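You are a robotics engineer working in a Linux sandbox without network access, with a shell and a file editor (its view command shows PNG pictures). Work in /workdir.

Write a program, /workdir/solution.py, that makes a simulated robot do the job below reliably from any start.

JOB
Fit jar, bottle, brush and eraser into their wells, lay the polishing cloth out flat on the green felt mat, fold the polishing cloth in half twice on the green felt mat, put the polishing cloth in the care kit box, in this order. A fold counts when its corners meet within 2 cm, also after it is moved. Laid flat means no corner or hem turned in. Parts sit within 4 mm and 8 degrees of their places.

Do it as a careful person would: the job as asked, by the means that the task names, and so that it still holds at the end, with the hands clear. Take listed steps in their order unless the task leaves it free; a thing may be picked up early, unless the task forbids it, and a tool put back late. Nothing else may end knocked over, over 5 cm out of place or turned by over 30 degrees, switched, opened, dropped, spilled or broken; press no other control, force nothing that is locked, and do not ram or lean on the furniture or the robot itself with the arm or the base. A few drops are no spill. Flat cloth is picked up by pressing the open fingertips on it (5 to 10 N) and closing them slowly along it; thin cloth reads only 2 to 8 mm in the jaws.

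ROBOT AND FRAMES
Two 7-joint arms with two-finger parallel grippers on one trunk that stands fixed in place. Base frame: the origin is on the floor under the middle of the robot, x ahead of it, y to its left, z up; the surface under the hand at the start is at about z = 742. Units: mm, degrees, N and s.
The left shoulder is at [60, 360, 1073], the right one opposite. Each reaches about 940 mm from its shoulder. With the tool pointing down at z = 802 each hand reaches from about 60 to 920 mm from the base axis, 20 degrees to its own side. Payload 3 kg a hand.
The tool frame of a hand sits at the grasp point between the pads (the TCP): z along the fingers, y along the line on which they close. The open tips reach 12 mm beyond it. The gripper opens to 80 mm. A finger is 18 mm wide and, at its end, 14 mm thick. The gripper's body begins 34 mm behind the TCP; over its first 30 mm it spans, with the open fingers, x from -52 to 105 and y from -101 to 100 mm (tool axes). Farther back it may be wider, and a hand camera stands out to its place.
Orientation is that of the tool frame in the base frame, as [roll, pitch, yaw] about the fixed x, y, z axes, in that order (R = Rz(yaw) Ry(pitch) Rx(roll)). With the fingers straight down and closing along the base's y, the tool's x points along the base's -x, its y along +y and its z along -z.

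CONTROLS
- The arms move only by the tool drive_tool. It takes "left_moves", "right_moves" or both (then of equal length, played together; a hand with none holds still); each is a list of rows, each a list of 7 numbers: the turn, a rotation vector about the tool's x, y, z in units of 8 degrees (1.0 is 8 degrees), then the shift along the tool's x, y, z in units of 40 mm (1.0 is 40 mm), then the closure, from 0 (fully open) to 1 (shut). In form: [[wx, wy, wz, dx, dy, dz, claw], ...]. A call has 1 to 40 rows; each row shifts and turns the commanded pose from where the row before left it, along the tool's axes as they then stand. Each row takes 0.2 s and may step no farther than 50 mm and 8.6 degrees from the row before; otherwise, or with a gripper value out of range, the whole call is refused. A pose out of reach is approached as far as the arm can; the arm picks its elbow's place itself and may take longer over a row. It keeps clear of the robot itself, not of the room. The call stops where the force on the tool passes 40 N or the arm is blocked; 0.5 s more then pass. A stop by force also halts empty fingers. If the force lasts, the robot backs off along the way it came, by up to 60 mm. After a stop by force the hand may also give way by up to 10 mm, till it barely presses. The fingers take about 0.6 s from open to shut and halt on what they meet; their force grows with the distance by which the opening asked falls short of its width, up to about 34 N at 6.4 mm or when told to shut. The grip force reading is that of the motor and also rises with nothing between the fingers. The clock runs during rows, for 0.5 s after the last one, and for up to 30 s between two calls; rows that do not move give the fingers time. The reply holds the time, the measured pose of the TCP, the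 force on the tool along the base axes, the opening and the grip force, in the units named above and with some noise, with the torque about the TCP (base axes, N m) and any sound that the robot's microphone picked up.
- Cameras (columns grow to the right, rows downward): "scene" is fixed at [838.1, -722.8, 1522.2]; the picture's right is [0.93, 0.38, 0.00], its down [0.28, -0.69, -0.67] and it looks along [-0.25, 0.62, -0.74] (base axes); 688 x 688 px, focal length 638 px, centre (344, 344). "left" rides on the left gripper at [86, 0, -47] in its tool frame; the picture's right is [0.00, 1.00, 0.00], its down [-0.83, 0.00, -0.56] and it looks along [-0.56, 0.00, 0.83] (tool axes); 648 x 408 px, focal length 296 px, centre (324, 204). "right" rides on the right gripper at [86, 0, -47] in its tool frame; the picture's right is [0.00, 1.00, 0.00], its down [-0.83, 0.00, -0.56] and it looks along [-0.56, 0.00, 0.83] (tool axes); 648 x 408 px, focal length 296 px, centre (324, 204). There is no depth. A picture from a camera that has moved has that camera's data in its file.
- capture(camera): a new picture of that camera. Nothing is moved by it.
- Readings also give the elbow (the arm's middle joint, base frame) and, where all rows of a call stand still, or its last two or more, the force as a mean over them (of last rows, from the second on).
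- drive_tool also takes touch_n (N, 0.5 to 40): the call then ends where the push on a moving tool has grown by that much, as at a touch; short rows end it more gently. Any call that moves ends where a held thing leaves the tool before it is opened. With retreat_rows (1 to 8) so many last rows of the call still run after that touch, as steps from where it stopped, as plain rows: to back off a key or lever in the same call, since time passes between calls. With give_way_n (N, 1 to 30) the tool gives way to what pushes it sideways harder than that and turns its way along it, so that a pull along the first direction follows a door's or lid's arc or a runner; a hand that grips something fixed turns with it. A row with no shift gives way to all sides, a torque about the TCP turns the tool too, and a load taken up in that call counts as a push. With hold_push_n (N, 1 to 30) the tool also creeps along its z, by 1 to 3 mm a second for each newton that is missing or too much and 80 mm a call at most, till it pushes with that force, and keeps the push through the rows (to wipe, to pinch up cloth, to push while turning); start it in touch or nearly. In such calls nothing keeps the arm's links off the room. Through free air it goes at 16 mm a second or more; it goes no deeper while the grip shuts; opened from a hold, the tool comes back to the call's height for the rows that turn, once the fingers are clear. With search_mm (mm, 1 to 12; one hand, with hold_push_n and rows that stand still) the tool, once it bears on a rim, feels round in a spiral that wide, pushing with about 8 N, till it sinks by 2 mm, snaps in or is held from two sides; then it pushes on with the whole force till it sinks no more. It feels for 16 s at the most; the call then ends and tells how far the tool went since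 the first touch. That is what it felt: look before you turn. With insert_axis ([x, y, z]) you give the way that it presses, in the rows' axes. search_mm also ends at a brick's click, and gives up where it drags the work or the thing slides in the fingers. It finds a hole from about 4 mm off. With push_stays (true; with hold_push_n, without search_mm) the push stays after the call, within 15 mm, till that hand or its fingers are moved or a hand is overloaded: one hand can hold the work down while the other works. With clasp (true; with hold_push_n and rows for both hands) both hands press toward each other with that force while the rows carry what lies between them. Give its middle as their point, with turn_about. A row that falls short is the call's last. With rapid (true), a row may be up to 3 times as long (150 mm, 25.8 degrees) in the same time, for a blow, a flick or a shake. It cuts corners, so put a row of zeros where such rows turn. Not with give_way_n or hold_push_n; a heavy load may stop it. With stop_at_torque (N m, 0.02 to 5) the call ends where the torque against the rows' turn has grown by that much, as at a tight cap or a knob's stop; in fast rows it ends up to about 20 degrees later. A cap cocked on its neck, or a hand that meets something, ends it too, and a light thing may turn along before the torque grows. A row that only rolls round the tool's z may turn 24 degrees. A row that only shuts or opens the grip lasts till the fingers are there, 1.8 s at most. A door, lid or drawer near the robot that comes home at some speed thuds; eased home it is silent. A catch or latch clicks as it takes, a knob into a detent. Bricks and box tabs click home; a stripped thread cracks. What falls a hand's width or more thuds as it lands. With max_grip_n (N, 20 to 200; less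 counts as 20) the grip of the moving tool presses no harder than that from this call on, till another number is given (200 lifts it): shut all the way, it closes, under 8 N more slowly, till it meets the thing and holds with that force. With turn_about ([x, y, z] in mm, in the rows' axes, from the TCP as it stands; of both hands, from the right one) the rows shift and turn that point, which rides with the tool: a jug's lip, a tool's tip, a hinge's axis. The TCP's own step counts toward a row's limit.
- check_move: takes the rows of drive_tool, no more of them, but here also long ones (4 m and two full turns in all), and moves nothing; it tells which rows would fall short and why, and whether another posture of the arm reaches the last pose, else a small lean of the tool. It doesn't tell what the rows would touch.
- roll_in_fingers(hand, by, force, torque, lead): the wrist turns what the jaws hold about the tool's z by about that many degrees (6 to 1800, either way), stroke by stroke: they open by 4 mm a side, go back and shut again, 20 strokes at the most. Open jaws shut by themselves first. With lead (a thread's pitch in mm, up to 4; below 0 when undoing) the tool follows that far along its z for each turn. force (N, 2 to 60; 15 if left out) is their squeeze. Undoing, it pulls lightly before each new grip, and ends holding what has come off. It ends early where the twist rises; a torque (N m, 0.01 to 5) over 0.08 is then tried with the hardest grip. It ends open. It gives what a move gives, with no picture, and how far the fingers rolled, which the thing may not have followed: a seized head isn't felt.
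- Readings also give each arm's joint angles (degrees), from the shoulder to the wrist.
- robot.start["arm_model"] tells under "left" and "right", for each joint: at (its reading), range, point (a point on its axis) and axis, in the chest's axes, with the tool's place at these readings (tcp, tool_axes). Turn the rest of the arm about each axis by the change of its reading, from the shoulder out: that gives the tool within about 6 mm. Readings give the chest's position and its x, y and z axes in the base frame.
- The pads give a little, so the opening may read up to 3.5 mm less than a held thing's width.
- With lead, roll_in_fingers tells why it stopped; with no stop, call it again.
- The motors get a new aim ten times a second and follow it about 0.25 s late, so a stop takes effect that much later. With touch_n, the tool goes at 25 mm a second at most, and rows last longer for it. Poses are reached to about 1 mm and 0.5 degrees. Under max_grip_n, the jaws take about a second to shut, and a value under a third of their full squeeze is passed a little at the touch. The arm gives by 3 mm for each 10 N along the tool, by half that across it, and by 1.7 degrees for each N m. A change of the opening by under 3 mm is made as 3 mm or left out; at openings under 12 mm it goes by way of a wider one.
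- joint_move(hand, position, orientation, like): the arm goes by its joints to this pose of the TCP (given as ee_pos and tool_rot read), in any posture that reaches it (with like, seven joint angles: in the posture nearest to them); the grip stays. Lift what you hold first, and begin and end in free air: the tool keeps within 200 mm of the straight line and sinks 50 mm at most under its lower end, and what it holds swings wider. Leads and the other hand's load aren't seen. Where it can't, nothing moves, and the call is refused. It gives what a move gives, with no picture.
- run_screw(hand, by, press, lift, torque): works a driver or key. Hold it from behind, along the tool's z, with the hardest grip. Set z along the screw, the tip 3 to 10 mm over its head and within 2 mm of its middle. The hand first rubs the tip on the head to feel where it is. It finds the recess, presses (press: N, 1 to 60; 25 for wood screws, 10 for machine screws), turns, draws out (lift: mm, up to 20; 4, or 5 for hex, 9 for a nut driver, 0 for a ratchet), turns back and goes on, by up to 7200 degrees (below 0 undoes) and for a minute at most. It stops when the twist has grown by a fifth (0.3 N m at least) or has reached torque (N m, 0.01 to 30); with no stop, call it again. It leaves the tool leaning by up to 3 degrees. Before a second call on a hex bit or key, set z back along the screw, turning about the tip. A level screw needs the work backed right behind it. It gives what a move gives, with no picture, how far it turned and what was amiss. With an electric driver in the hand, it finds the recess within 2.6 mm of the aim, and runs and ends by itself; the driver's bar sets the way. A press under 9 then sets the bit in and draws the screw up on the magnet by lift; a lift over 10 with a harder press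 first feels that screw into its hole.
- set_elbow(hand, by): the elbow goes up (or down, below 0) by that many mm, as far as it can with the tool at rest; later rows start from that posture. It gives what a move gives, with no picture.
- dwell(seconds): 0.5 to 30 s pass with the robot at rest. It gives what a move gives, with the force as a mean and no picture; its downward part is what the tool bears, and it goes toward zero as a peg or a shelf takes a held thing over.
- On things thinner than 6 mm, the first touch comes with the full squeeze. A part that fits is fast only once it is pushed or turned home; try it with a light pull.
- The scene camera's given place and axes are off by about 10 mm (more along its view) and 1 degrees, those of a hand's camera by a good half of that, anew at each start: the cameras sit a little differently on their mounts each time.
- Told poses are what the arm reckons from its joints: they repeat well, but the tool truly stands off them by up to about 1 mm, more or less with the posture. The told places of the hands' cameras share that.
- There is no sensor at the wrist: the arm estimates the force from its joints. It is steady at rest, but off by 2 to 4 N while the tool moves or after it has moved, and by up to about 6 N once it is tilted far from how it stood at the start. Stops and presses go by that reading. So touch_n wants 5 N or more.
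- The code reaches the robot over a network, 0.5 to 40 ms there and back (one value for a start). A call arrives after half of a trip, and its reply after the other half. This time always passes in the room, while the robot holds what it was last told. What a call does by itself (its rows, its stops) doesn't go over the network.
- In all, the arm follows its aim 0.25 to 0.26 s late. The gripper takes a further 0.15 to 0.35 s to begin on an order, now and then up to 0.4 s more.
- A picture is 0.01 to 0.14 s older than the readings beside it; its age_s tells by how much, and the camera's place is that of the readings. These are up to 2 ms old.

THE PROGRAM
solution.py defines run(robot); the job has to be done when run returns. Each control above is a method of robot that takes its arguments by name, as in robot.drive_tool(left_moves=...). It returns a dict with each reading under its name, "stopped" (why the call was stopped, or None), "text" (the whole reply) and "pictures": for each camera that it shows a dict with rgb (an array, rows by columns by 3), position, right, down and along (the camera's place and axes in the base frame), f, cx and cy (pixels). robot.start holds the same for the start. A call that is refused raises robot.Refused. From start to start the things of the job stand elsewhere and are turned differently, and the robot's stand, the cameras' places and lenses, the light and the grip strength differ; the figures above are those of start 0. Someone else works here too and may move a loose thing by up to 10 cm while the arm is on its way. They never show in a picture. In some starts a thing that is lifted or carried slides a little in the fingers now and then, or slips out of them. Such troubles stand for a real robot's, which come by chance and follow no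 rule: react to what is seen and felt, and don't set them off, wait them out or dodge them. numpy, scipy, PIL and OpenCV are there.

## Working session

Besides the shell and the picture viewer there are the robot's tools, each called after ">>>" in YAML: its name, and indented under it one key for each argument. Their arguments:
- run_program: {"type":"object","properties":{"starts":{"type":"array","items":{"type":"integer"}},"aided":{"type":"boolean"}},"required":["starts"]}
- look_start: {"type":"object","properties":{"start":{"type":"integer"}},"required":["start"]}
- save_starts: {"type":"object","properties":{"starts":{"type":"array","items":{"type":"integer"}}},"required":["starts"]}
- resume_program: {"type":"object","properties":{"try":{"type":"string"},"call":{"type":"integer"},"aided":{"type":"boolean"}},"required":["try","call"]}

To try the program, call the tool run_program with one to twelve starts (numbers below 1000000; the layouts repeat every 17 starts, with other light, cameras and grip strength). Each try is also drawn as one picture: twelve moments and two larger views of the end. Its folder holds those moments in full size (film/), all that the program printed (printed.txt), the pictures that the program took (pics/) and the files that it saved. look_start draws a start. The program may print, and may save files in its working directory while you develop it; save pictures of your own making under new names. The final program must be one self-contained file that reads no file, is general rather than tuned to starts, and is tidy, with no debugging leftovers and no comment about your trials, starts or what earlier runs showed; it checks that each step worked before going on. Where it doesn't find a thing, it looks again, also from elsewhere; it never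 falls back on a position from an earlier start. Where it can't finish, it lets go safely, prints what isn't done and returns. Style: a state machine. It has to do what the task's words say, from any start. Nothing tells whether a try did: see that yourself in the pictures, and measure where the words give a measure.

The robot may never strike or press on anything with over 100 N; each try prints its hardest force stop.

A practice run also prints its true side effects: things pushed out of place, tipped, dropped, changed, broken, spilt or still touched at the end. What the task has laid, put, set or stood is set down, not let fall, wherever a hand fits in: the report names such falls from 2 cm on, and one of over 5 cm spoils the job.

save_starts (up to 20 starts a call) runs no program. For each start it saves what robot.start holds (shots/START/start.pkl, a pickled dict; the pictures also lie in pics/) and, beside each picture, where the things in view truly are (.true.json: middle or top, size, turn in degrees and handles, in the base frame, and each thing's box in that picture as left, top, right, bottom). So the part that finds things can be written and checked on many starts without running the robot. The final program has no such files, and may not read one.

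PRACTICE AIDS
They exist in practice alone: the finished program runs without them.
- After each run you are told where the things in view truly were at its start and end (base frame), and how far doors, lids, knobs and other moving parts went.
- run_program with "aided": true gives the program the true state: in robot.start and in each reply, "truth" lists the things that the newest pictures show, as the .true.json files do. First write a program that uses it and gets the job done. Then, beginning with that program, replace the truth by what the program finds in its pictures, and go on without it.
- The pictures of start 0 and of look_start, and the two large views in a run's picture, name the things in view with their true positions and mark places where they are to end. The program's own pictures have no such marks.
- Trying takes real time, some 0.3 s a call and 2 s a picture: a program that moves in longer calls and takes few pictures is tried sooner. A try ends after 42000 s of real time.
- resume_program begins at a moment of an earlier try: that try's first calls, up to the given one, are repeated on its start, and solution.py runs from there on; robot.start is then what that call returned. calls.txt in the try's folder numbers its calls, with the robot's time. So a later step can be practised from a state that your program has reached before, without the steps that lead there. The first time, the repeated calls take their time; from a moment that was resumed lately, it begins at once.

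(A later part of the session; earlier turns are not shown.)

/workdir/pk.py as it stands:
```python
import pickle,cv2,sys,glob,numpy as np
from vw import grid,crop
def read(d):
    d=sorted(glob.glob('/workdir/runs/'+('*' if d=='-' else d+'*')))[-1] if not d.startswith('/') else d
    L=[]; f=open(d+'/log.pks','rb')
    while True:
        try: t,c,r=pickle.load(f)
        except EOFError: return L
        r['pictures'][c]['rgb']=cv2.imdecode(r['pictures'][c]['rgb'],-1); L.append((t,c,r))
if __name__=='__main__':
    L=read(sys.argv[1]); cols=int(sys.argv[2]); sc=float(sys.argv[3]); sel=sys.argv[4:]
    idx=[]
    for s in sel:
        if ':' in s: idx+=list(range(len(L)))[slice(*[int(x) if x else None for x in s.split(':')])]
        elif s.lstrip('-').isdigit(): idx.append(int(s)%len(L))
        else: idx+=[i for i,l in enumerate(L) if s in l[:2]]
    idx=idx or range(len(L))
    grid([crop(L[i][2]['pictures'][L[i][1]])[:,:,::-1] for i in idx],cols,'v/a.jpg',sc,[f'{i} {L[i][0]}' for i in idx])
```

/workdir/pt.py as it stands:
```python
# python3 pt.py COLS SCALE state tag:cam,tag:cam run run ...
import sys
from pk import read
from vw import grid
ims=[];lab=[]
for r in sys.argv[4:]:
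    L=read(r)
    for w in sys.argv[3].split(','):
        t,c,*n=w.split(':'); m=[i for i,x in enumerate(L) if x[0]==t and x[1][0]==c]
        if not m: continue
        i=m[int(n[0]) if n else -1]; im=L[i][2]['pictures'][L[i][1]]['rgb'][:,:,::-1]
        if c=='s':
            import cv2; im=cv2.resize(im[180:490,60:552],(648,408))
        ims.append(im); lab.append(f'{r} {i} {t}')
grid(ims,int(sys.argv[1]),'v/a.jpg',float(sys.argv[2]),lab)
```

View /workdir/v/a.jpg

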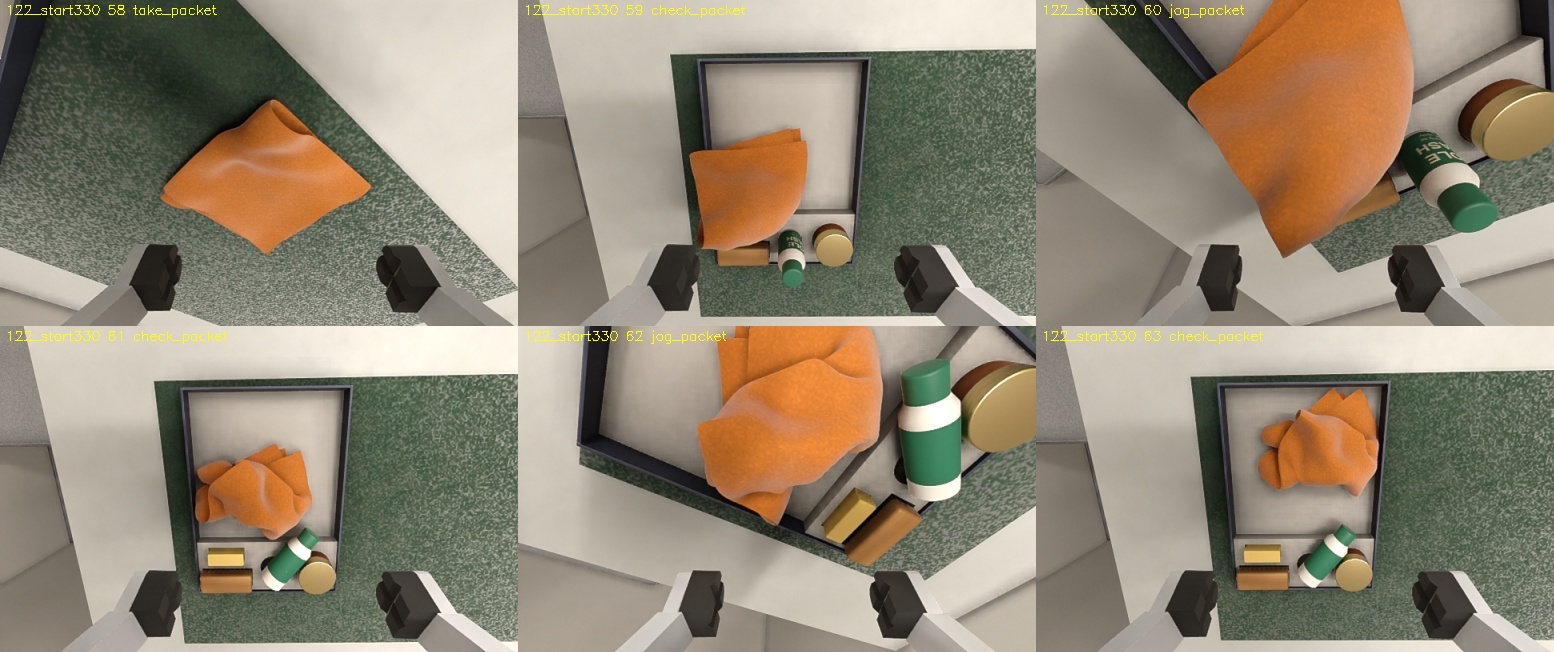

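```bash
cd /workdir && for r in 100 101 102 103 104 105 106 107 109 122; do n=$(ls -d runs/${r}_* | wc -l); echo "--- $r ($n)"; [ $n -ge 6 ] && python3 rep.py ${r}_ | cut -c1-170; done
```

```text
--- 100 (12)
233 413s t4 i4 | sm2 ce F1 F2 tp | f1 6/3 | 6.0/3.4 | pp17 tp16 ck30 | F2#197  
234 408s t5 i4 insp | sm2 ce F1 F2 tp | f1 7/4 8/4 | 4.9/2.0 | pp72 pp68 tp64 ck43 |  
235 415s t5 i4 insp | sm2 ce F1 F2 tp | f1 8/7 | 5.5/3.5 | pp16 tp12 ck28 ck25 | F2#187 F2#189  
236 376s t4 i4 | sm2 ce F1 F2 tp | f1 8/5 | 5.1/13.5 | pp28 tp26 ck30 | F2#184  
237 568s t5 i4 insp | sm2 ce F1 F25 tp | f1 7/3 4/53 | 3.8/3.5 3.5/3.8 2.8/13.6 4.2/7.0 4.5/4.2 | pp18 tp20 ck51 | F2#229 F2#257 F2#259 F2#284 F2#308 the cloth does not l
238 547s t5 i5 stand insp | sm2 ce F1 F24 tp | f1 7/2 6/22 | 2.6/3.3 3.3/3.6 4.0/3.6 4.6/3.3 | pp39 tp38 ck36 ck38 | F2#219 F2#241  
239 608s t5 i4 stand insp | sm2 ce F1 F26 tp | f1 9/5 9/2 | 3.4/3.2 3.4/3.4 3.4/3.5 3.4/3.4 3.4/3.1 7.0/2.9 | pp38 tp39 ck41 |  
240 427s t4 i5 | sm2 ce F1 F2 tp | f1 8/2 | 8.0/7.0 | pp15 tp12 ck10 ck14 |  
241 372s t4 i4 | sm2 ce F1 F2 tp | f1 7/5 | 6.8/3.5 | pp15 tp8 ck23 |  
242 481s t5 i8 insp | sm2 ce F1 F2 tp | f1 7/4 | 5.3/3.3 | pp13 tp13 ck19 ck18 | F2#242  
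243 480s t6 i7 stand insp insp | sm2 ce F1 F2 tp | f1 10/5 | 5.5/3.5 | pp13 tp13 ck11 ck13 |  
244 514s t6 i7 stand insp SEARCH insp | sm2 ce F1 F2 tp | f1 7/1 | 4.9/3.9 | pp14 tp15 ck22 ck19 |  
--- 101 (12)
245 384s t4 i4 | sm2 ce F1 F2 tp jog | f1 9/4 | 5.3/3.4 | pp15 tp14 jog22 ck14 |  
246 371s t4 i4 | sm2 ce F1 F2 tp jog | f1 8/3 8/5 | 5.4/9.3 | pp12 jog16 ck11 |  
247 398s t4 i5 | sm2 ce F1 F22 tp jog | f1 13/17 12/18 | 11.5/3.8 6.0/4.0 | pp28 jog29 ck20 |  
248 439s t7 i4 insp stand insp insp | sm2 ce F1 F2 tp jog | f1 8/5 9/4 | 6.1/13.5 | pp14 jog13 ck10 |  
249 353s t4 i4 | sm2 ce F1 F2 tp jog | f1 9/5 | 5.9/3.5 | pp12 tp15 jog16 ck12 |  
250 450s t4 i9 | sm2 ce F1 F2 tp jog | f1 8/4 9/4 | 6.1/12.8 | pp13 tp14 jog25 ck13 |  
251 387s t4 i4 | sm2 ce F1 F2 tp jog | f1 8/5 | 5.5/3.5 | pp11 tp12 jog19 ck15 |  
252 389s t4 i5 | sm2 ce F1 F22 tp jog | f1 9/2 8/3 | 14.7/2.5 6.2/5.0 | pp15 jog22 ck12 |  fit the jar.
253 355s t4 i4 | sm2 ce F1 F2 tp jog | f1 9/3 | 9.5/3.9 | pp22 jog25 ck17 |  
254 376s t5 i4 insp | sm2 ce F1 F2 tp jog | f1 9/3 | 9.9/1.9 | pp18 jog20 ck23 |  
255 397s t5 i4 stand insp | sm2 ce F1 F2 tp jog | f1 7/3 | 5.8/3.5 | pp11 tp12 jog20 ck9 |  
256 466s t6 i4 stand insp insp | sm2 ce F1 F2 tp jog | f1 7/4 | 6.1/3.6 | pp12 tp11 jog18 ck9 |  fit the jar.
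--- 102 (1)
--- 103 (1)
--- 104 (1)
--- 105 (12)
263 374s t4 i4 | sm2 ce F1 F2 tp jog | f1 7/4 8/4 | 6.0/2.7 | pp39 pp39 tp36 ck39 ck42 |  
265 397s t4 i4 | sm2 ce F1 F22 tp jog | f1 13/12 12/13 | 15.0/3.5 2.8/3.5 | pp20 pp17 tp16 ck25 ck15 |  
268 400s t5 i4 insp | sm2 ce F1 F2 tp jog | f1 9/5 10/5 | 5.5/3.4 | pp15 pp14 tp15 ck12 ck15 |  
271 412s t5 i5 insp | sm2 ce F1 F2 tp jog | f1 12/9 | 4.9/3.5 | pp16 pp15 tp14 ck12 ck11 | F2#204  
272 418s t6 i4 stand insp insp | sm2 ce F1 F2 tp jog | f1 9/5 | 5.4/3.2 | pp17 pp15 tp13 ck25 ck11 |  
280 409s t4 i5 | sm2 ce F1 F2 tp jog | f1 9/4 9/5 | 5.8/3.5 | pp15 pp15 tp14 ck28 ck16 |  
282 360s t4 i4 | sm2 ce F1 F2 tp jog | f1 10/6 | 4.9/5.1 | pp20 pp18 tp17 ck22 ck11 |  
285 452s t6 i4 insp stand insp | sm2 ce F1 F2 tp jog | f1 8/5 9/5 | 5.8/3.4 | pp15 pp15 tp11 ck22 ck10 |  
288 420s t4 i5 | sm2 ce F1 F22 tp jog | f1 8/7 8/19 | 15.0/3.7 5.1/4.8 | pp19 pp20 tp17 ck26 ck13 | tp#261  
289 399s t5 i4 stand insp | sm2 ce F1 F2 tp jog | f1 8/3 | 5.1/3.5 | pp18 pp18 tp16 ck20 ck12 |  
297 609s t11 i5 insp insp stand insp insp FREE insp insp stand insp | sm2 ce F1 F2 tp jog | f1 8/3 8/4 | 6.0/3.6 | pp34 pp31 tp14 ck21 ck17 |  
314 383s t4 i4 | sm2 ce F1 F2 tp jog | f1 9/3 10/5 | 6.2/3.4 | pp13 pp9 tp9 ck17 ck11 |  
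--- 106 (1)
--- 107 (1)
--- 109 (12)
315 452s t7 i4 insp stand insp stand insp | sm2 ce F1 F2 tp jog | f1 10/7 | 5.1/3.5 | pp13 pp14 tp11 ck36 ck30 |  
316 374s t4 i4 | sm2 ce F1 F2 tp jog | f1 9/4 | 6.1/3.4 | pp15 pp15 tp13 ck31 ck24 |  
317 383s t4 i4 | sm2 ce F1 F2 tp jog | f1 10/5 | 7.3/7.1 | pp18 pp18 tp14 ck26 ck11 |  
318 427s t4 i4 SEARCH insp | sm2 ce F1 F2 tp jog | f1 7/3 | 6.5/3.4 | pp11 pp11 tp18 ck32 ck21 |  
319 405s t4 i5 | sm2 ce F1 F2 tp jog | f1 8/5 9/5 | 5.9/9.0 | pp15 pp15 tp15 ck31 ck16 |  
320 723s t4 i8 | sm2 ce F1 F213 | f1 9/39 19/20 | 2.9/1.7 4.8/0.5 4.3/0.0 4.1/0.0 4.1/0.0 4.6/0.0 4.3/0.0 4.3/0.0 15.4/0.0 15.4/1.9 15.4/3.6 13.9/4.1 14.4/4.3 | | F2#304 
321 486s t8 i4 insp insp insp insp | sm2 ce F1 F2 tp jog | f1 7/3 | 6.2/3.5 | pp15 pp14 tp16 ck25 ck12 |  
322 443s t6 i4 insp insp | sm2 ce F1 F2 tp jog | f1 9/3 | 5.8/13.3 | pp12 pp12 tp16 ck13 ck13 |  
323 386s t5 i4 stand insp | sm2 ce F1 F2 tp jog | f1 9/5 | 5.4/3.7 | pp14 pp15 tp13 ck21 ck16 |  
1002 556s t10 i4 insp insp insp insp stand insp insp | sm2 ce F1 F2 tp jog | f1 9/5 | 5.9/3.2 | pp12 pp11 tp14 ck16 ck11 |  
1004 535s t8 i6 insp stand insp insp stand insp | sm2 ce F1 F2 tp jog | f1 8/5 | 5.6/3.4 | pp15 pp13 tp16 ck12 ck17 |  
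1006 399s t4 i4 | sm2 ce F1 F2 tp jog | f1 9/6 | 5.6/3.4 | pp12 pp13 tp12 ck19 ck9 |  
--- 122 (12)
315 648s t4 i4 | sm2 ce F1 F212 | f1 3/45 3/53 | 2.6/3.2 2.4/3.0 2.7/3.7 2.7/3.4 2.6/3.7 2.2/3.7 2.6/3.8 2.6/4.0 2.6/4.0 2.4/3.8 2.4/4.0 2.6/4.0 | | F2#257 F2#301 place_s
316 351s t4 i4 | sm2 ce F1 F2 tp jog | f1 9/5 | 6.1/3.4 | pp23 tp19 ck12 ck18 | sq#210  
318 452s t5 i4 insp | sm2 ce F1 F22 tp jog | f1 9/3 7/7 | 6.5/3.0 6.5/3.4 | pp35 tp33 ck29 ck26 |  
320 434s t4 i5 | sm2 ce F1 F22 tp jog | f1 11/8 11/13 | 3.4/3.4 5.3/3.6 | pp18 tp19 ck14 ck14 |  
324 551s t10 i4 insp stand insp insp insp insp stand insp | sm2 ce F1 F2 tp jog | f1 9/4 | 7.0/3.1 | pp14 tp11 ck24 ck9 |  
325 384s t4 i4 | sm2 ce F1 F2 tp jog | f1 7/5 | 5.8/3.4 | pp14 tp14 ck22 ck19 |  
326 397s t4 i4 | sm2 ce F1 F2 tp jog | f1 9/5 | 5.2/3.5 | pp25 tp26 ck21 ck20 |  
327 469s t7 i4 insp insp stand insp | sm2 ce F1 F2 tp jog | f1 9/4 | 5.7/13.2 | pp15 tp11 ck21 ck12 |  
328 641s t6 i11 insp stand insp | sm2 ce F1 F25 tp jog | f1 7/4 8/6 | 3.3/3.4 3.4/3.6 14.8/3.6 11.3/3.6 6.3/3.5 | pp14 tp15 ck23 ck15 |  
329 400s t4 i5 | sm2 ce F1 F2 tp jog | f1 6/5 | 6.3/3.7 | pp37 tp34 ck33 ck24 |  
330 427s t4 i8 | sm2 ce F1 F2 tp jog2 | f1 10/4 | 6.2/3.6 | pp12 tp12 ck28 ck34 ck34 | jog#288 jog#289 the cloth does not lie neatly in the box. 
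331 429s t4 i4 | sm2 ce F1 F22 tp jog | f1 10/4 9/3 | 6.0/2.8 6.6/6.4 | pp31 tp28 ck26 ck31 |  
```

```bash
cd /workdir && grep -h '"""' old_cloth*.txt | sed 's/^ *//' | sort -u | cut -c1-170 | head -120
```

```text
"""
"""Both hands back to back at the strip's right end, each with one finger on the cloth and one on the mat."""
"""Both hands pinch the line to fold, lift it and lay it down toward the robot.
"""Both hands pinch the line to fold, lift it till the halves hang together, and lay them down toward the robot.
"""Brings both hands to their poses over the cloth, if it still lies where it did. Returns whether it does."""
"""Closes the fingers on the floor across the open corner, which pushes back the layers that stand out."""
"""Draws the cloth along the mat by its leading edge; what trails behind unrolls on the felt."""
"""Draws the cloth by a corner that is tucked in, then away from it, so that the tuck pulls out."""
"""Draws the cloth out by one side after another; what trails behind unrolls on the felt."""
"""Draws the flat cloth to where it is folded, by the edge that leads on the way there."""
"""Draws the folded cloth over the box's wall. Its layers stay in line as long as it trails and never hangs."""
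"""Folds like the first time. The ridge is first held loosely, so that both layers rise into the fingers."""
"""Folds the cloth across its length. Returns whether the hands held it to the end."""
"""Folds the cloth along the line through two points. Returns whether the hands held it to the end."""
"""Gathers a ridge under the pressed fingertips, then takes the pressure off and shuts them on it.
"""Gathers a ridge under the pressed fingertips, then takes the pressure off and shuts them on it."""
"""Lets a pinched ridge go and spreads it flat again."""
"""Lets a pinched ridge go, spreads it flat again and lifts the hands off."""
"""Lifts the cloth beside a corner that is turned in, so that it falls free, and lays it down trailing."""
"""Lifts the top layer by one edge till all the cloth hangs free, and lays it down trailing."""
"""Looking at the cloth, sliding it and pinching it."""
"""Looks from above, from one place after another, till the cloth's whole rim has been seen."""
"""Moves both upright hands from their poses along way, to the lengths and heights in rows."""
"""One finger of each hand holds the cloth down while the other sweeps its hem up. Returns the poses then."""
"""Opens both hands a little, draws them off the cloth and takes them back over poses."""
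"""Opens the fingers while they press lightly, which spreads a ridge or a curl flat, and lifts them off."""
"""Pinches the middle line, lifts it till the halves hang together, and lays them down toward the robot."""
"""Pins the cloth with one fingertip and shuts the other against it; poses_at(opening) gives the hands' poses."""
"""Poses high over those of both hands, with more room between them."""
"""Poses of both hands over a left and a right point, with the fingers closing along yaw."""
"""Presses open fingertips on the cloth, by as much as the arms give under that force. Returns the aims."""
"""Presses the open fingertips on the cloth and closes them along it. Returns whether both hands hold."""
"""Presses the open fingertips on the cloth and slides it over the mat, if it still lies where it did."""
"""Presses the open fingertips on the cloth and slides it over the mat. Returns the way that is left."""
"""Pushes up a ridge between the pressed fingertips, takes the pressure off and shuts them on it."""
"""Pushes up a ridge between the pressed fingertips, then takes the pressure off."""
"""Scoops up both layers at the strip's right end and lays them on its left end."""
"""Sees, from as many sides as it takes, that every part still sits in its well."""
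"""Shuts the fingers across the corner where the two creases meet."""
"""Slides the cloth under the open fingertips, if it still lies where it did. Returns how far that turned it."""
"""Slides the folded cloth into a corner of the tray, whose walls push back the layers that stand out."""
"""Slides the once folded cloth to where both hands reach all along it."""
"""Slides the twice folded cloth to where the way into the box begins, with its closed corner near right."""
"""Slides the twice folded cloth to where the way into the box begins."""
"""Takes both layers of the near end, with the outer fingers below the mat's edge, and lays it on the far end."""
"""Takes pressed fingers slowly to an opening; poses_at(opening) gives the hands' poses on the way."""
"""Takes the fingers of hands that are pressed to these poses slowly to an opening."""
"""Takes the fingers of pressed hands slowly to an opening; the hands drift by so much for each mm of it."""
"""Takes the hands to that height over the cloth. Returns why they stopped, or None."""
"""Takes up both layers of the far end, turns it over and lets it sink onto the near end."""
"""The hand and poses that get farthest along a slide; start and end are x, y and the fingers' line."""
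"""The hand and poses that get farthest along a slide; start and end are x, y and the hand's yaw."""
"""The pose at the height where the fingertips just meet flat cloth."""
"""The states that smooth the cloth, fold it and put it away. Each returns the next state."""
"""Turns the folded cloth a quarter, so that its last fold faces the box."""
"""Turns the once folded cloth a quarter, so that its open side faces left and its middle lies on the mat's edge."""
"""Turns the once folded cloth a quarter, so that its open side faces left and one end lies at the mat's edge."""
"""Turns the once folded cloth a quarter, so that its open side faces left."""
"""Where the cloth's middle should be for folding."""
"""Where the flat cloth is folded."""
"""Where the once folded cloth's middle should be, with its far end within reach of both hands."""
"""Whether cloth still lies on the mat where the left hand has lifted the strip's end."""
"""Whether each of the hands has two layers or more between its fingers."""
```

```bash
cd /workdir && cat > f2t.py <<'E'
import sys,glob,re,numpy as np
for r in sys.argv[1:]:
  for d in sorted(glob.glob('/workdir/runs/'+r+'*'),key=lambda d:int(d.split('start')[-1])):
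    st='';before=None;after=None;z=None;tags={};hand=None
    for l in open(d+'/trace.txt'):
        if l.startswith('=='): st=l.split()[1]
        m=re.match(r'\s+truth polishing cloth (\[\[.*\]\])(.*)',l)
        if m:
            C=np.array(eval(m[1]))
            if st=='place_strip': before=C
            if st=='place_packet' and after is None: after=C; z=m[2].split()[-1]
    if before is None or after is None: continue
    # order: by before y (left first) then x
    L=np.argsort(-before[:,1])[:2]; R=[i for i in range(4) if i not in L]
    L=sorted(L,key=lambda i:before[i,2]); R=sorted(R,key=lambda i:before[i,2])
    ref=after[L].mean(0)
    print(d.split('/')[-1],'len',(before[L].mean(0)-before[R].mean(0))[1],'left moved',(after[L]-before[L])[:,:2].tolist(),'right vs left',(after[R]-ref).round().astype(int).tolist(),'top',z)
E
python3 f2t.py 122_ 109_ 105_ 101_
```

```text
122_start316 len 304.0 left moved [[10, -195], [12, -193]] right vs left [[-18, 10, 10], [4, 12, 2]] top 764.0
122_start318 len 297.0 left moved [[37, -273], [37, -274]] right vs left [[2, 5, 8], [2, 32, 4]] top 765.0
122_start320 len 299.0 left moved [[20, -311], [21, -310]] right vs left [[-2, 8, 12], [8, 11, 2]] top 763.0
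122_start324 len 304.0 left moved [[13, -127], [12, -128]] right vs left [[-9, 2, 9], [-4, 10, 2]] top 763.0
122_start325 len 304.0 left moved [[18, -243], [18, -244]] right vs left [[-8, 6, 10], [-2, 9, 2]] top 771.0
122_start326 len 303.5 left moved [[19, -146], [18, -147]] right vs left [[-5, 6, 12], [7, 20, 0]] top 765.0
122_start327 len 304.5 left moved [[14, -241], [13, -242]] right vs left [[2, -8, 11], [4, 5, 2]] top 766.0
122_start328 len 296.5 left moved [[30, -151], [31, -152]] right vs left [[-2, -5, 13], [4, 2, 2]] top 764.0
122_start329 len 305.0 left moved [[14, -256], [15, -256]] right vs left [[-2, 20, 4], [6, 34, 0]] top 761.0
122_start330 len 304.0 left moved [[15, -236], [15, -238]] right vs left [[-3, -4, 10], [1, 4, 2]] top 771.0
122_start331 len 300.0 left moved [[37, -174], [38, -175]] right vs left [[-6, 26, 4], [-2, 28, 0]] top 761.0
109_start315 len 304.5 left moved [[0, 15], [0, 15]] right vs left [[-2, -5, 9], [2, -5, 7]] top 779.0
109_start316 len 305.0 left moved [[0, 12], [1, 13]] right vs left [[-6, -3, 11], [-2, 6, 2]] top 780.0
109_start317 len 302.5 left moved [[10, 19], [12, 18]] right vs left [[-9, -6, 10], [-6, -2, 4]] top 763.0
109_start318 len 302.5 left moved [[-3, 15], [-4, 15]] right vs left [[1, -2, 10], [7, 3, 2]] top 777.0
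109_start319 len 302.0 left moved [[2, 19], [2, 19]] right vs left [[0, -8, 10], [4, -4, 3]] top 759.0
109_start321 len 305.0 left moved [[9, 12], [11, 11]] right vs left [[-10, 0, 10], [0, 2, 2]] top 768.0
109_start322 len 305.0 left moved [[4, 12], [2, 11]] right vs left [[4, 1, 9], [8, 3, 2]] top 766.0
109_start323 len 304.5 left moved [[0, 20], [1, 21]] right vs left [[-2, -6, 10], [1, -4, 6]] top 764.0
109_start1002 len 305.0 left moved [[2, 11], [3, 11]] right vs left [[1, 0, 10], [3, 4, 2]] top 764.0
109_start1004 len 304.0 left moved [[4, 12], [4, 12]] right vs left [[-6, 6, 11], [2, 6, 2]] top 767.0
109_start1006 len 304.5 left moved [[4, 17], [4, 16]] right vs left [[-4, 0, 10], [2, 2, 2]] top 764.0
105_start263 len 302.5 left moved [[9, 28], [9, 25]] right vs left [[0, 27, 10], [-4, 37, 0]] top 760.0
105_start265 len 299.5 left moved [[10, 4], [7, 12]] right vs left [[-4, 8, 10], [-10, -9, 12]] top 768.0
105_start268 len 301.5 left moved [[1, 11], [2, 10]] right vs left [[-4, 4, 10], [4, 10, 2]] top 767.0
105_start271 len 304.0 left moved [[2, 13], [0, 15]] right vs left [[-4, 2, 12], [9, 3, 2]] top 767.0
105_start272 len 304.0 left moved [[5, 16], [4, 17]] right vs left [[-9, -3, 10], [-1, 0, 2]] top 762.0
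105_start280 len 301.5 left moved [[6, 16], [8, 15]] right vs left [[-10, -1, 7], [-3, 3, 2]] top 765.0
105_start282 len 303.5 left moved [[16, 11], [13, 12]] right vs left [[-14, -1, 9], [-5, 2, 3]] top 768.0
105_start285 len 301.5 left moved [[1, 17], [1, 17]] right vs left [[-4, -4, 12], [2, 1, 4]] top 763.0
105_start288 len 301.5 left moved [[9, 11], [9, 12]] right vs left [[-14, 0, 10], [-1, 0, 4]] top 763.0
105_start289 len 305.0 left moved [[8, 13], [10, 12]] right vs left [[-12, 1, 11], [0, 5, 2]] top 768.0
105_start297 len 301.5 left moved [[3, 14], [3, 14]] right vs left [[-24, 22, 6], [-2, 12, 2]] top 772.0
105_start314 len 301.5 left moved [[1, 16], [1, 16]] right vs left [[-8, 0, 8], [2, 2, 2]] top 770.0
101_start245 len 304.0 left moved [[10, -232], [10, -233]] right vs left [[0, -8, 12], [2, -2, 2]] top 764.0
101_start246 len 302.5 left moved [[31, -153], [30, -153]] right vs left [[2, -6, 9], [4, -4, 3]] top 762.0
101_start247 len 289.5 left moved [[11, -275], [9, -277]] right vs left [[-23, -2, 16], [-4, 7, 8]] top 773.0
101_start248 len 301.0 left moved [[28, -205], [28, -205]] right vs left [[4, -3, 11], [8, 0, 3]] top 764.0
101_start249 len 303.5 left moved [[21, -131], [21, -131]] right vs left [[2, -2, 10], [4, 2, 2]] top 760.0
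101_start250 len 301.0 left moved [[29, -253], [28, -253]] right vs left [[4, -6, 10], [6, -1, 3]] top 758.0
101_start251 len 301.0 left moved [[35, -210], [33, -210]] right vs left [[-8, 2, 8], [0, 6, 2]] top 771.0
101_start252 len 302.5 left moved [[15, -271], [14, -269]] right vs left [[-4, -8, 11], [-2, -4, 2]] top 760.0
101_start253 len 305.5 left moved [[26, -135], [28, -135]] right vs left [[-14, -4, 10], [-8, 3, 2]] top 760.0
101_start254 len 305.0 left moved [[20, -234], [21, -234]] right vs left [[-8, -4, 12], [-4, 2, 2]] top 761.0
101_start255 len 304.5 left moved [[22, -138], [18, -136]] right vs left [[-3, -1, 10], [1, 3, 2]] top 761.0
101_start256 len 304.5 left moved [[18, -131], [18, -130]] right vs left [[-3, -3, 10], [3, 2, 2]] top 763.0
```

```bash
cd /workdir && for s in 318 329 331 326 316 324 327 330; do echo "--- $s"; awk '/== place_strip/{p=1} /== square_packet/{p=0} p' runs/122_start$s/trace.txt | grep -E '@|truth polishing|> cloth' | cut -c1-170 | tail -14; done
```

```text
--- 318
     truth polishing cloth [[647, 274, 743], [649, -20, 743], [656, -19, 744], [650, 281, 745]] 0.51 765.0
   > cloth share 0.510 yaw 0.3 [583. 127.] [[502, 276], [510, -24], [658, -18], [652, 282]] [300, 148, 300, 150, 333, 337] TRUE ([294, 7, 300, 8, 293, 301], (0.51, 765.0)
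     truth polishing cloth [[649, 273, 743], [649, 28, 775], [656, 26, 780], [654, 280, 745]] 0.44 805.0
     truth polishing cloth [[649, 273, 743], [649, 28, 775], [656, 26, 780], [654, 280, 745]] 0.44 805.0
   @ Dlift [[649, 273, 743], [649, 28, 775], [656, 26, 780], [654, 280, 745]] 805.0 o [3.4] [526, 23, 792]
     truth polishing cloth [[650, 274, 743], [648, 231, 751], [655, 229, 755], [653, 279, 745]] 0.23 781.0
   @ over [[650, 274, 743], [648, 231, 751], [655, 229, 755], [653, 279, 745]] 781.0 o [3.4] [525, 227, 768]
     truth polishing cloth [[648, 276, 743], [645, 276, 751], [654, 310, 747], [651, 281, 744]] 0.28 785.0
   @ risen [[648, 276, 743], [645, 276, 751], [654, 310, 747], [651, 281, 744]] 785.0 o [6.1] [524, 201, 803]
     truth polishing cloth [[643, 294, 743], [646, 301, 752], [645, 329, 747], [645, 300, 744]] 0.29 765.0
   @ after [[643, 294, 743], [646, 301, 752], [645, 329, 747], [645, 300, 744]] 765.0 o [59.7] [524, 228, 804]
   > cloth share 0.283 yaw 3.3 [577. 239.] [[501, 321], [506, 153], [659, 168], [643, 329]] [168, 154, 162, 142, 220, 223] TRUE ([12, 28, 29, 6, 35, 8], (0.29, 765.0))
     truth polishing cloth [[684, 1, 743], [688, 9, 752], [688, 36, 747], [687, 7, 744]] 0.28 765.0
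   > cloth share 0.285 yaw 0.0 [615. -50.] [[543, 33], [538, -129], [694, -126], [687, 36]] [162, 156, 162, 144, 219, 222] TRUE ([13, 27, 29, 7, 35, 8], (0.28, 765.0))
--- 329
     truth polishing cloth [[667, 256, 743], [672, -49, 744], [674, -44, 745], [671, 261, 744]] 0.51 763.0
   > cloth share 0.520 yaw -0.4 [604. 104.] [[525, 259], [525, -55], [673, -49], [673, 262]] [314, 148, 311, 148, 342, 350] TRUE ([305, 5, 305, 6, 300, 310], (0.51, 763.0
     truth polishing cloth [[668, 248, 743], [667, 1, 775], [673, -1, 782], [672, 254, 744]] 0.44 811.0
     truth polishing cloth [[668, 248, 743], [667, 0, 775], [673, -1, 782], [672, 254, 744]] 0.44 811.0
   @ Dlift [[668, 248, 743], [667, 0, 775], [673, -1, 782], [672, 254, 744]] 811.0 o [3.7] [544, -2, 792]
     truth polishing cloth [[667, 249, 743], [668, 209, 749], [675, 208, 756], [670, 254, 744]] 0.23 785.0
   @ over [[667, 249, 743], [668, 209, 749], [675, 208, 756], [670, 254, 744]] 785.0 o [3.7] [545, 207, 766]
     truth polishing cloth [[666, 251, 743], [660, 272, 750], [671, 287, 743], [670, 257, 744]] 0.29 770.0
   @ risen [[666, 251, 743], [660, 272, 750], [671, 287, 743], [670, 257, 744]] 770.0 o [5.9] [544, 183, 802]
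     truth polishing cloth [[668, 264, 743], [664, 289, 750], [676, 300, 743], [672, 269, 744]] 0.3 764.0
   @ after [[668, 264, 743], [664, 289, 750], [676, 300, 743], [672, 269, 744]] 764.0 o [60.7] [544, 210, 804]
   > cloth share 0.291 yaw 2.2 [603. 214.] [[527, 298], [530, 132], [687, 138], [674, 300]] [166, 157, 163, 147, 226, 221] TRUE ([26, 18, 31, 6, 37, 22], (0.3, 764.0))
     truth polishing cloth [[681, 0, 743], [682, 23, 748], [690, 36, 743], [686, 5, 744]] 0.3 761.0
   > cloth share 0.293 yaw 0.0 [614. -47.] [[539, 37], [539, -128], [697, -126], [688, 36]] [165, 158, 162, 149, 227, 222] TRUE ([24, 16, 31, 7, 37, 19], (0.3, 761.0))
--- 331
     truth polishing cloth [[696, 274, 743], [699, -24, 743], [702, -22, 744], [703, 280, 744]] 0.49 766.0
   > cloth share 0.489 yaw 1.1 [639. 128.] [[553, 270], [560, -13], [706, -20], [704, 280]] [283, 146, 300, 151, 328, 326] TRUE ([298, 4, 302, 9, 296, 304], (0.49, 766.0)
     truth polishing cloth [[698, 270, 743], [699, 27, 776], [704, 25, 779], [706, 276, 744]] 0.42 803.0
     truth polishing cloth [[698, 270, 743], [699, 28, 776], [704, 25, 780], [706, 276, 744]] 0.42 803.0
   @ Dlift [[698, 270, 743], [699, 28, 776], [704, 25, 780], [706, 276, 744]] 803.0 o [6.4] [577, 30, 792]
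     truth polishing cloth [[698, 271, 743], [696, 223, 751], [701, 221, 754], [705, 277, 744]] 0.24 778.0
   @ over [[698, 271, 743], [696, 223, 751], [701, 221, 754], [705, 277, 744]] 778.0 o [6.4] [574, 226, 766]
     truth polishing cloth [[697, 272, 743], [699, 286, 754], [696, 303, 743], [704, 279, 744]] 0.29 763.0
   @ risen [[697, 272, 743], [699, 286, 754], [696, 303, 743], [704, 279, 744]] 763.0 o [6.2] [575, 202, 802]
     truth polishing cloth [[696, 283, 743], [689, 312, 749], [695, 314, 743], [703, 289, 744]] 0.29 761.0
   @ after [[696, 283, 743], [689, 312, 749], [695, 314, 743], [703, 289, 744]] 761.0 o [60.4] [574, 228, 804]
   > cloth share 0.280 yaw 5.8 [631. 227.] [[545, 302], [562, 146], [721, 157], [693, 313]] [157, 159, 158, 148, 228, 212] TRUE ([30, 9, 26, 9, 31, 27], (0.29, 761.0))
     truth polishing cloth [[733, 100, 743], [731, 128, 748], [735, 131, 743], [741, 105, 744]] 0.3 761.0
   > cloth share 0.280 yaw 0.0 [663.  51.] [[585, 135], [588, -24], [745, -28], [733, 130]] [159, 157, 158, 148, 228, 212] TRUE ([29, 7, 27, 9, 31, 25], (0.3, 761.0))
--- 326
     truth polishing cloth [[660, 254, 743], [666, -49, 744], [668, -44, 745], [667, 260, 744]] 0.51 762.0
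   > cloth share 0.523 yaw -0.6 [595. 104.] [[516, 259], [513, -53], [666, -49], [667, 261]] [312, 153, 310, 151, 343, 350] TRUE ([303, 5, 304, 9, 298, 309], (0.51, 762.0
     truth polishing cloth [[662, 251, 743], [656, 0, 777], [664, -2, 783], [669, 257, 744]] 0.45 807.0
     truth polishing cloth [[662, 251, 743], [656, 0, 777], [664, -2, 783], [669, 257, 744]] 0.45 806.0
   @ Dlift [[662, 251, 743], [656, 0, 777], [664, -2, 783], [669, 257, 744]] 806.0 o [3.5] [535, -2, 792]
     truth polishing cloth [[654, 259, 743], [658, 211, 751], [667, 209, 757], [661, 263, 744]] 0.24 781.0
   @ over [[654, 259, 743], [658, 211, 751], [667, 209, 757], [661, 263, 744]] 781.0 o [3.5] [538, 208, 767]
     truth polishing cloth [[658, 259, 743], [654, 266, 756], [669, 282, 743], [665, 264, 744]] 0.28 766.0
   @ risen [[658, 259, 743], [654, 266, 756], [669, 282, 743], [665, 264, 744]] 766.0 o [5.8] [537, 184, 802]
     truth polishing cloth [[657, 272, 743], [653, 281, 755], [666, 296, 743], [663, 277, 744]] 0.28 766.0
   @ after [[657, 272, 743], [653, 281, 755], [666, 296, 743], [663, 277, 744]] 766.0 o [60.5] [538, 211, 804]
   > cloth share 0.281 yaw 2.8 [593. 212.] [[518, 292], [521, 133], [673, 135], [663, 296]] [159, 152, 161, 145, 221, 216] TRUE ([16, 23, 19, 8, 26, 15], (0.28, 766.0))
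     truth polishing cloth [[679, 108, 743], [677, 117, 756], [689, 131, 743], [685, 113, 744]] 0.29 765.0
   > cloth share 0.283 yaw 0.0 [612.  51.] [[537, 132], [538, -26], [689, -31], [686, 132]] [158, 151, 163, 149, 223, 216] TRUE ([16, 23, 18, 8, 25, 15], (0.29, 765.0))
--- 316
     truth polishing cloth [[666, 255, 743], [660, -48, 744], [662, -43, 745], [673, 262, 743]] 0.52 762.0
   > cloth share 0.526 yaw -3.0 [598. 106.] [[526, 265], [509, -48], [662, -50], [676, 260]] [313, 153, 310, 150, 343, 350] TRUE ([303, 5, 305, 10, 298, 310], (0.52, 762.
     truth polishing cloth [[673, 253, 743], [655, -2, 774], [661, -2, 781], [680, 260, 743]] 0.45 809.0
     truth polishing cloth [[673, 253, 743], [655, -2, 774], [661, -2, 781], [680, 260, 743]] 0.45 809.0
   @ Dlift [[673, 253, 743], [655, -2, 774], [661, -2, 781], [680, 260, 743]] 809.0 o [3.4] [534, 2, 792]
     truth polishing cloth [[673, 253, 743], [663, 210, 755], [673, 208, 761], [680, 259, 743]] 0.24 785.0
   @ over [[673, 253, 743], [663, 210, 755], [673, 208, 761], [680, 259, 743]] 785.0 o [3.6] [545, 214, 768]
     truth polishing cloth [[673, 253, 743], [664, 253, 764], [680, 269, 743], [680, 259, 744]] 0.28 769.0
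   @ risen [[673, 253, 743], [664, 253, 764], [680, 269, 743], [680, 259, 744]] 769.0 o [6.9] [543, 188, 802]
     truth polishing cloth [[672, 267, 743], [659, 281, 756], [679, 283, 744], [678, 273, 744]] 0.28 765.0
   @ after [[672, 267, 743], [659, 281, 756], [679, 283, 744], [678, 273, 744]] 765.0 o [59.8] [544, 216, 804]
   > cloth share 0.273 yaw -2.7 [603. 211.] [[540, 300], [524, 140], [685, 132], [680, 281]] [161, 161, 149, 141, 222, 210] TRUE ([23, 23, 10, 9, 17, 24], (0.28, 765.0))
     truth polishing cloth [[678, 62, 743], [663, 75, 753], [684, 76, 745], [683, 67, 744]] 0.27 764.0
   > cloth share 0.274 yaw 0.0 [611.   1.] [[539, 82], [538, -75], [694, -77], [685, 76]] [157, 156, 153, 146, 222, 211] TRUE ([22, 22, 9, 7, 15, 23], (0.27, 764.0))
--- 324
     truth polishing cloth [[657, 253, 743], [667, -50, 744], [668, -46, 745], [664, 259, 745]] 0.52 762.0
   > cloth share 0.521 yaw 0.0 [594. 101.] [[512, 254], [514, -57], [668, -48], [663, 260]] [311, 154, 308, 151, 340, 350] TRUE ([303, 4, 305, 9, 299, 309], (0.52, 762.0)
     truth polishing cloth [[657, 247, 743], [653, -2, 774], [657, -2, 781], [663, 253, 744]] 0.44 797.0
     truth polishing cloth [[657, 247, 743], [653, -2, 774], [657, -2, 781], [663, 253, 744]] 0.44 797.0
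   @ Dlift [[657, 247, 743], [653, -2, 774], [657, -2, 781], [663, 253, 744]] 797.0 o [3.1] [535, -5, 792]
     truth polishing cloth [[657, 247, 743], [652, 208, 751], [657, 208, 756], [663, 252, 745]] 0.26 771.0
   @ over [[657, 247, 743], [652, 208, 751], [657, 208, 756], [663, 252, 745]] 771.0 o [3.1] [535, 204, 765]
     truth polishing cloth [[659, 247, 743], [642, 252, 760], [658, 258, 746], [666, 252, 744]] 0.26 780.0
   @ risen [[659, 247, 743], [642, 252, 760], [658, 258, 746], [666, 252, 744]] 780.0 o [6.6] [534, 180, 801]
     truth polishing cloth [[661, 255, 743], [651, 263, 749], [661, 267, 746], [668, 260, 745]] 0.28 766.0
   @ after [[661, 255, 743], [651, 263, 749], [661, 267, 746], [668, 260, 745]] 766.0 o [59.7] [534, 207, 804]
   > cloth share 0.269 yaw -0.8 [589. 194.] [[512, 278], [509, 129], [668, 112], [660, 267]] [149, 160, 155, 148, 228, 205] TRUE ([14, 11, 10, 9, 12, 18], (0.28, 766.0))
     truth polishing cloth [[670, 126, 743], [664, 131, 753], [669, 138, 746], [676, 131, 745]] 0.27 763.0
   > cloth share 0.274 yaw 0.9 [597.  64.] [[517, 145], [520, -8], [678, -17], [667, 139]] [153, 158, 156, 150, 228, 208] TRUE ([13, 11, 10, 8, 12, 14], (0.27, 763.0))
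--- 327
     truth polishing cloth [[666, 258, 743], [667, -46, 744], [669, -42, 745], [674, 263, 745]] 0.52 762.0
   > cloth share 0.521 yaw -1.6 [602. 106.] [[526, 262], [519, -51], [668, -49], [677, 262]] [313, 149, 311, 151, 342, 351] TRUE ([304, 5, 305, 10, 300, 309], (0.52, 762.
     truth polishing cloth [[668, 252, 743], [667, 2, 775], [669, 1, 781], [676, 258, 745]] 0.44 797.0
     truth polishing cloth [[668, 252, 743], [667, 2, 775], [669, 1, 781], [676, 258, 745]] 0.44 798.0
   @ Dlift [[668, 252, 743], [667, 2, 775], [669, 1, 781], [676, 258, 745]] 798.0 o [13.2] [538, 2, 790]
     truth polishing cloth [[669, 249, 743], [673, 210, 751], [674, 210, 756], [677, 253, 744]] 0.27 773.0
   @ over [[669, 249, 743], [673, 210, 751], [674, 210, 756], [677, 253, 744]] 773.0 o [13.2] [543, 210, 764]
     truth polishing cloth [[669, 249, 743], [674, 246, 763], [676, 259, 746], [677, 254, 745]] 0.29 772.0
   @ risen [[669, 249, 743], [674, 246, 763], [676, 259, 746], [677, 254, 745]] 772.0 o [5.1] [543, 186, 801]
     truth polishing cloth [[670, 265, 743], [676, 267, 754], [677, 275, 746], [677, 270, 745]] 0.27 767.0
   @ after [[670, 265, 743], [676, 267, 754], [677, 275, 746], [677, 270, 745]] 767.0 o [60.3] [544, 213, 804]
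   > cloth share 0.267 yaw -1.1 [603. 199.] [[527, 280], [523, 135], [680, 118], [678, 273]] [145, 158, 155, 151, 223, 208] TRUE ([13, 11, 5, 9, 13, 10], (0.27, 767.0))
     truth polishing cloth [[680, 17, 743], [685, 11, 755], [687, 24, 746], [687, 21, 745]] 0.28 766.0
   > cloth share 0.265 yaw -1.0 [611. -51.] [[537, 25], [533, -119], [684, -130], [687, 22]] [144, 151, 152, 150, 214, 209] TRUE ([14, 16, 3, 8, 10, 14], (0.28, 766.0))
--- 330
     truth polishing cloth [[666, 253, 743], [669, -49, 744], [671, -45, 745], [672, 261, 744]] 0.51 762.0
   > cloth share 0.523 yaw -1.2 [602. 105.] [[524, 261], [518, -52], [671, -48], [676, 260]] [313, 153, 308, 152, 342, 350] TRUE ([302, 5, 306, 10, 298, 310], (0.51, 762.
     truth polishing cloth [[668, 250, 743], [662, 1, 774], [670, 0, 781], [674, 257, 744]] 0.44 808.0
     truth polishing cloth [[668, 250, 743], [662, 1, 774], [670, 0, 781], [674, 257, 744]] 0.44 808.0
   @ Dlift [[668, 250, 743], [662, 1, 774], [670, 0, 781], [674, 257, 744]] 808.0 o [3.6] [542, 2, 794]
     truth polishing cloth [[669, 247, 743], [666, 210, 751], [674, 210, 756], [676, 253, 743]] 0.26 783.0
   @ over [[669, 247, 743], [666, 210, 751], [674, 210, 756], [676, 253, 743]] 783.0 o [3.6] [547, 212, 769]
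     truth polishing cloth [[669, 247, 743], [664, 243, 764], [673, 260, 745], [675, 254, 744]] 0.27 777.0
   @ risen [[669, 247, 743], [664, 243, 764], [673, 260, 745], [675, 254, 744]] 777.0 o [5.5] [546, 186, 804]
     truth polishing cloth [[666, 263, 743], [666, 266, 754], [670, 275, 746], [673, 270, 744]] 0.27 773.0
   @ after [[666, 263, 743], [666, 266, 754], [670, 275, 746], [673, 270, 744]] 773.0 o [59.8] [547, 213, 807]
   > cloth share 0.266 yaw 4.3 [604. 194.] [[519, 264], [529, 128], [688, 120], [670, 276]] [136, 159, 157, 151, 222, 204] TRUE ([11, 13, 6, 10, 13, 13], (0.27, 773.0))
     truth polishing cloth [[681, 17, 743], [681, 16, 754], [685, 24, 746], [687, 23, 745]] 0.27 771.0
   > cloth share 0.266 yaw 0.0 [611. -49.] [[532, 29], [534, -112], [687, -129], [686, 25]] [141, 154, 154, 154, 221, 205] TRUE ([11, 12, 2, 9, 9, 13], (0.27, 771.0))
```

```bash
cd /workdir && python3 pt.py 4 0.7 Dlift:r,over:r,risen:r,after:r 122_start318 122_start329 122_start331 122_start324 122_start330
```

```text
(no output)
```

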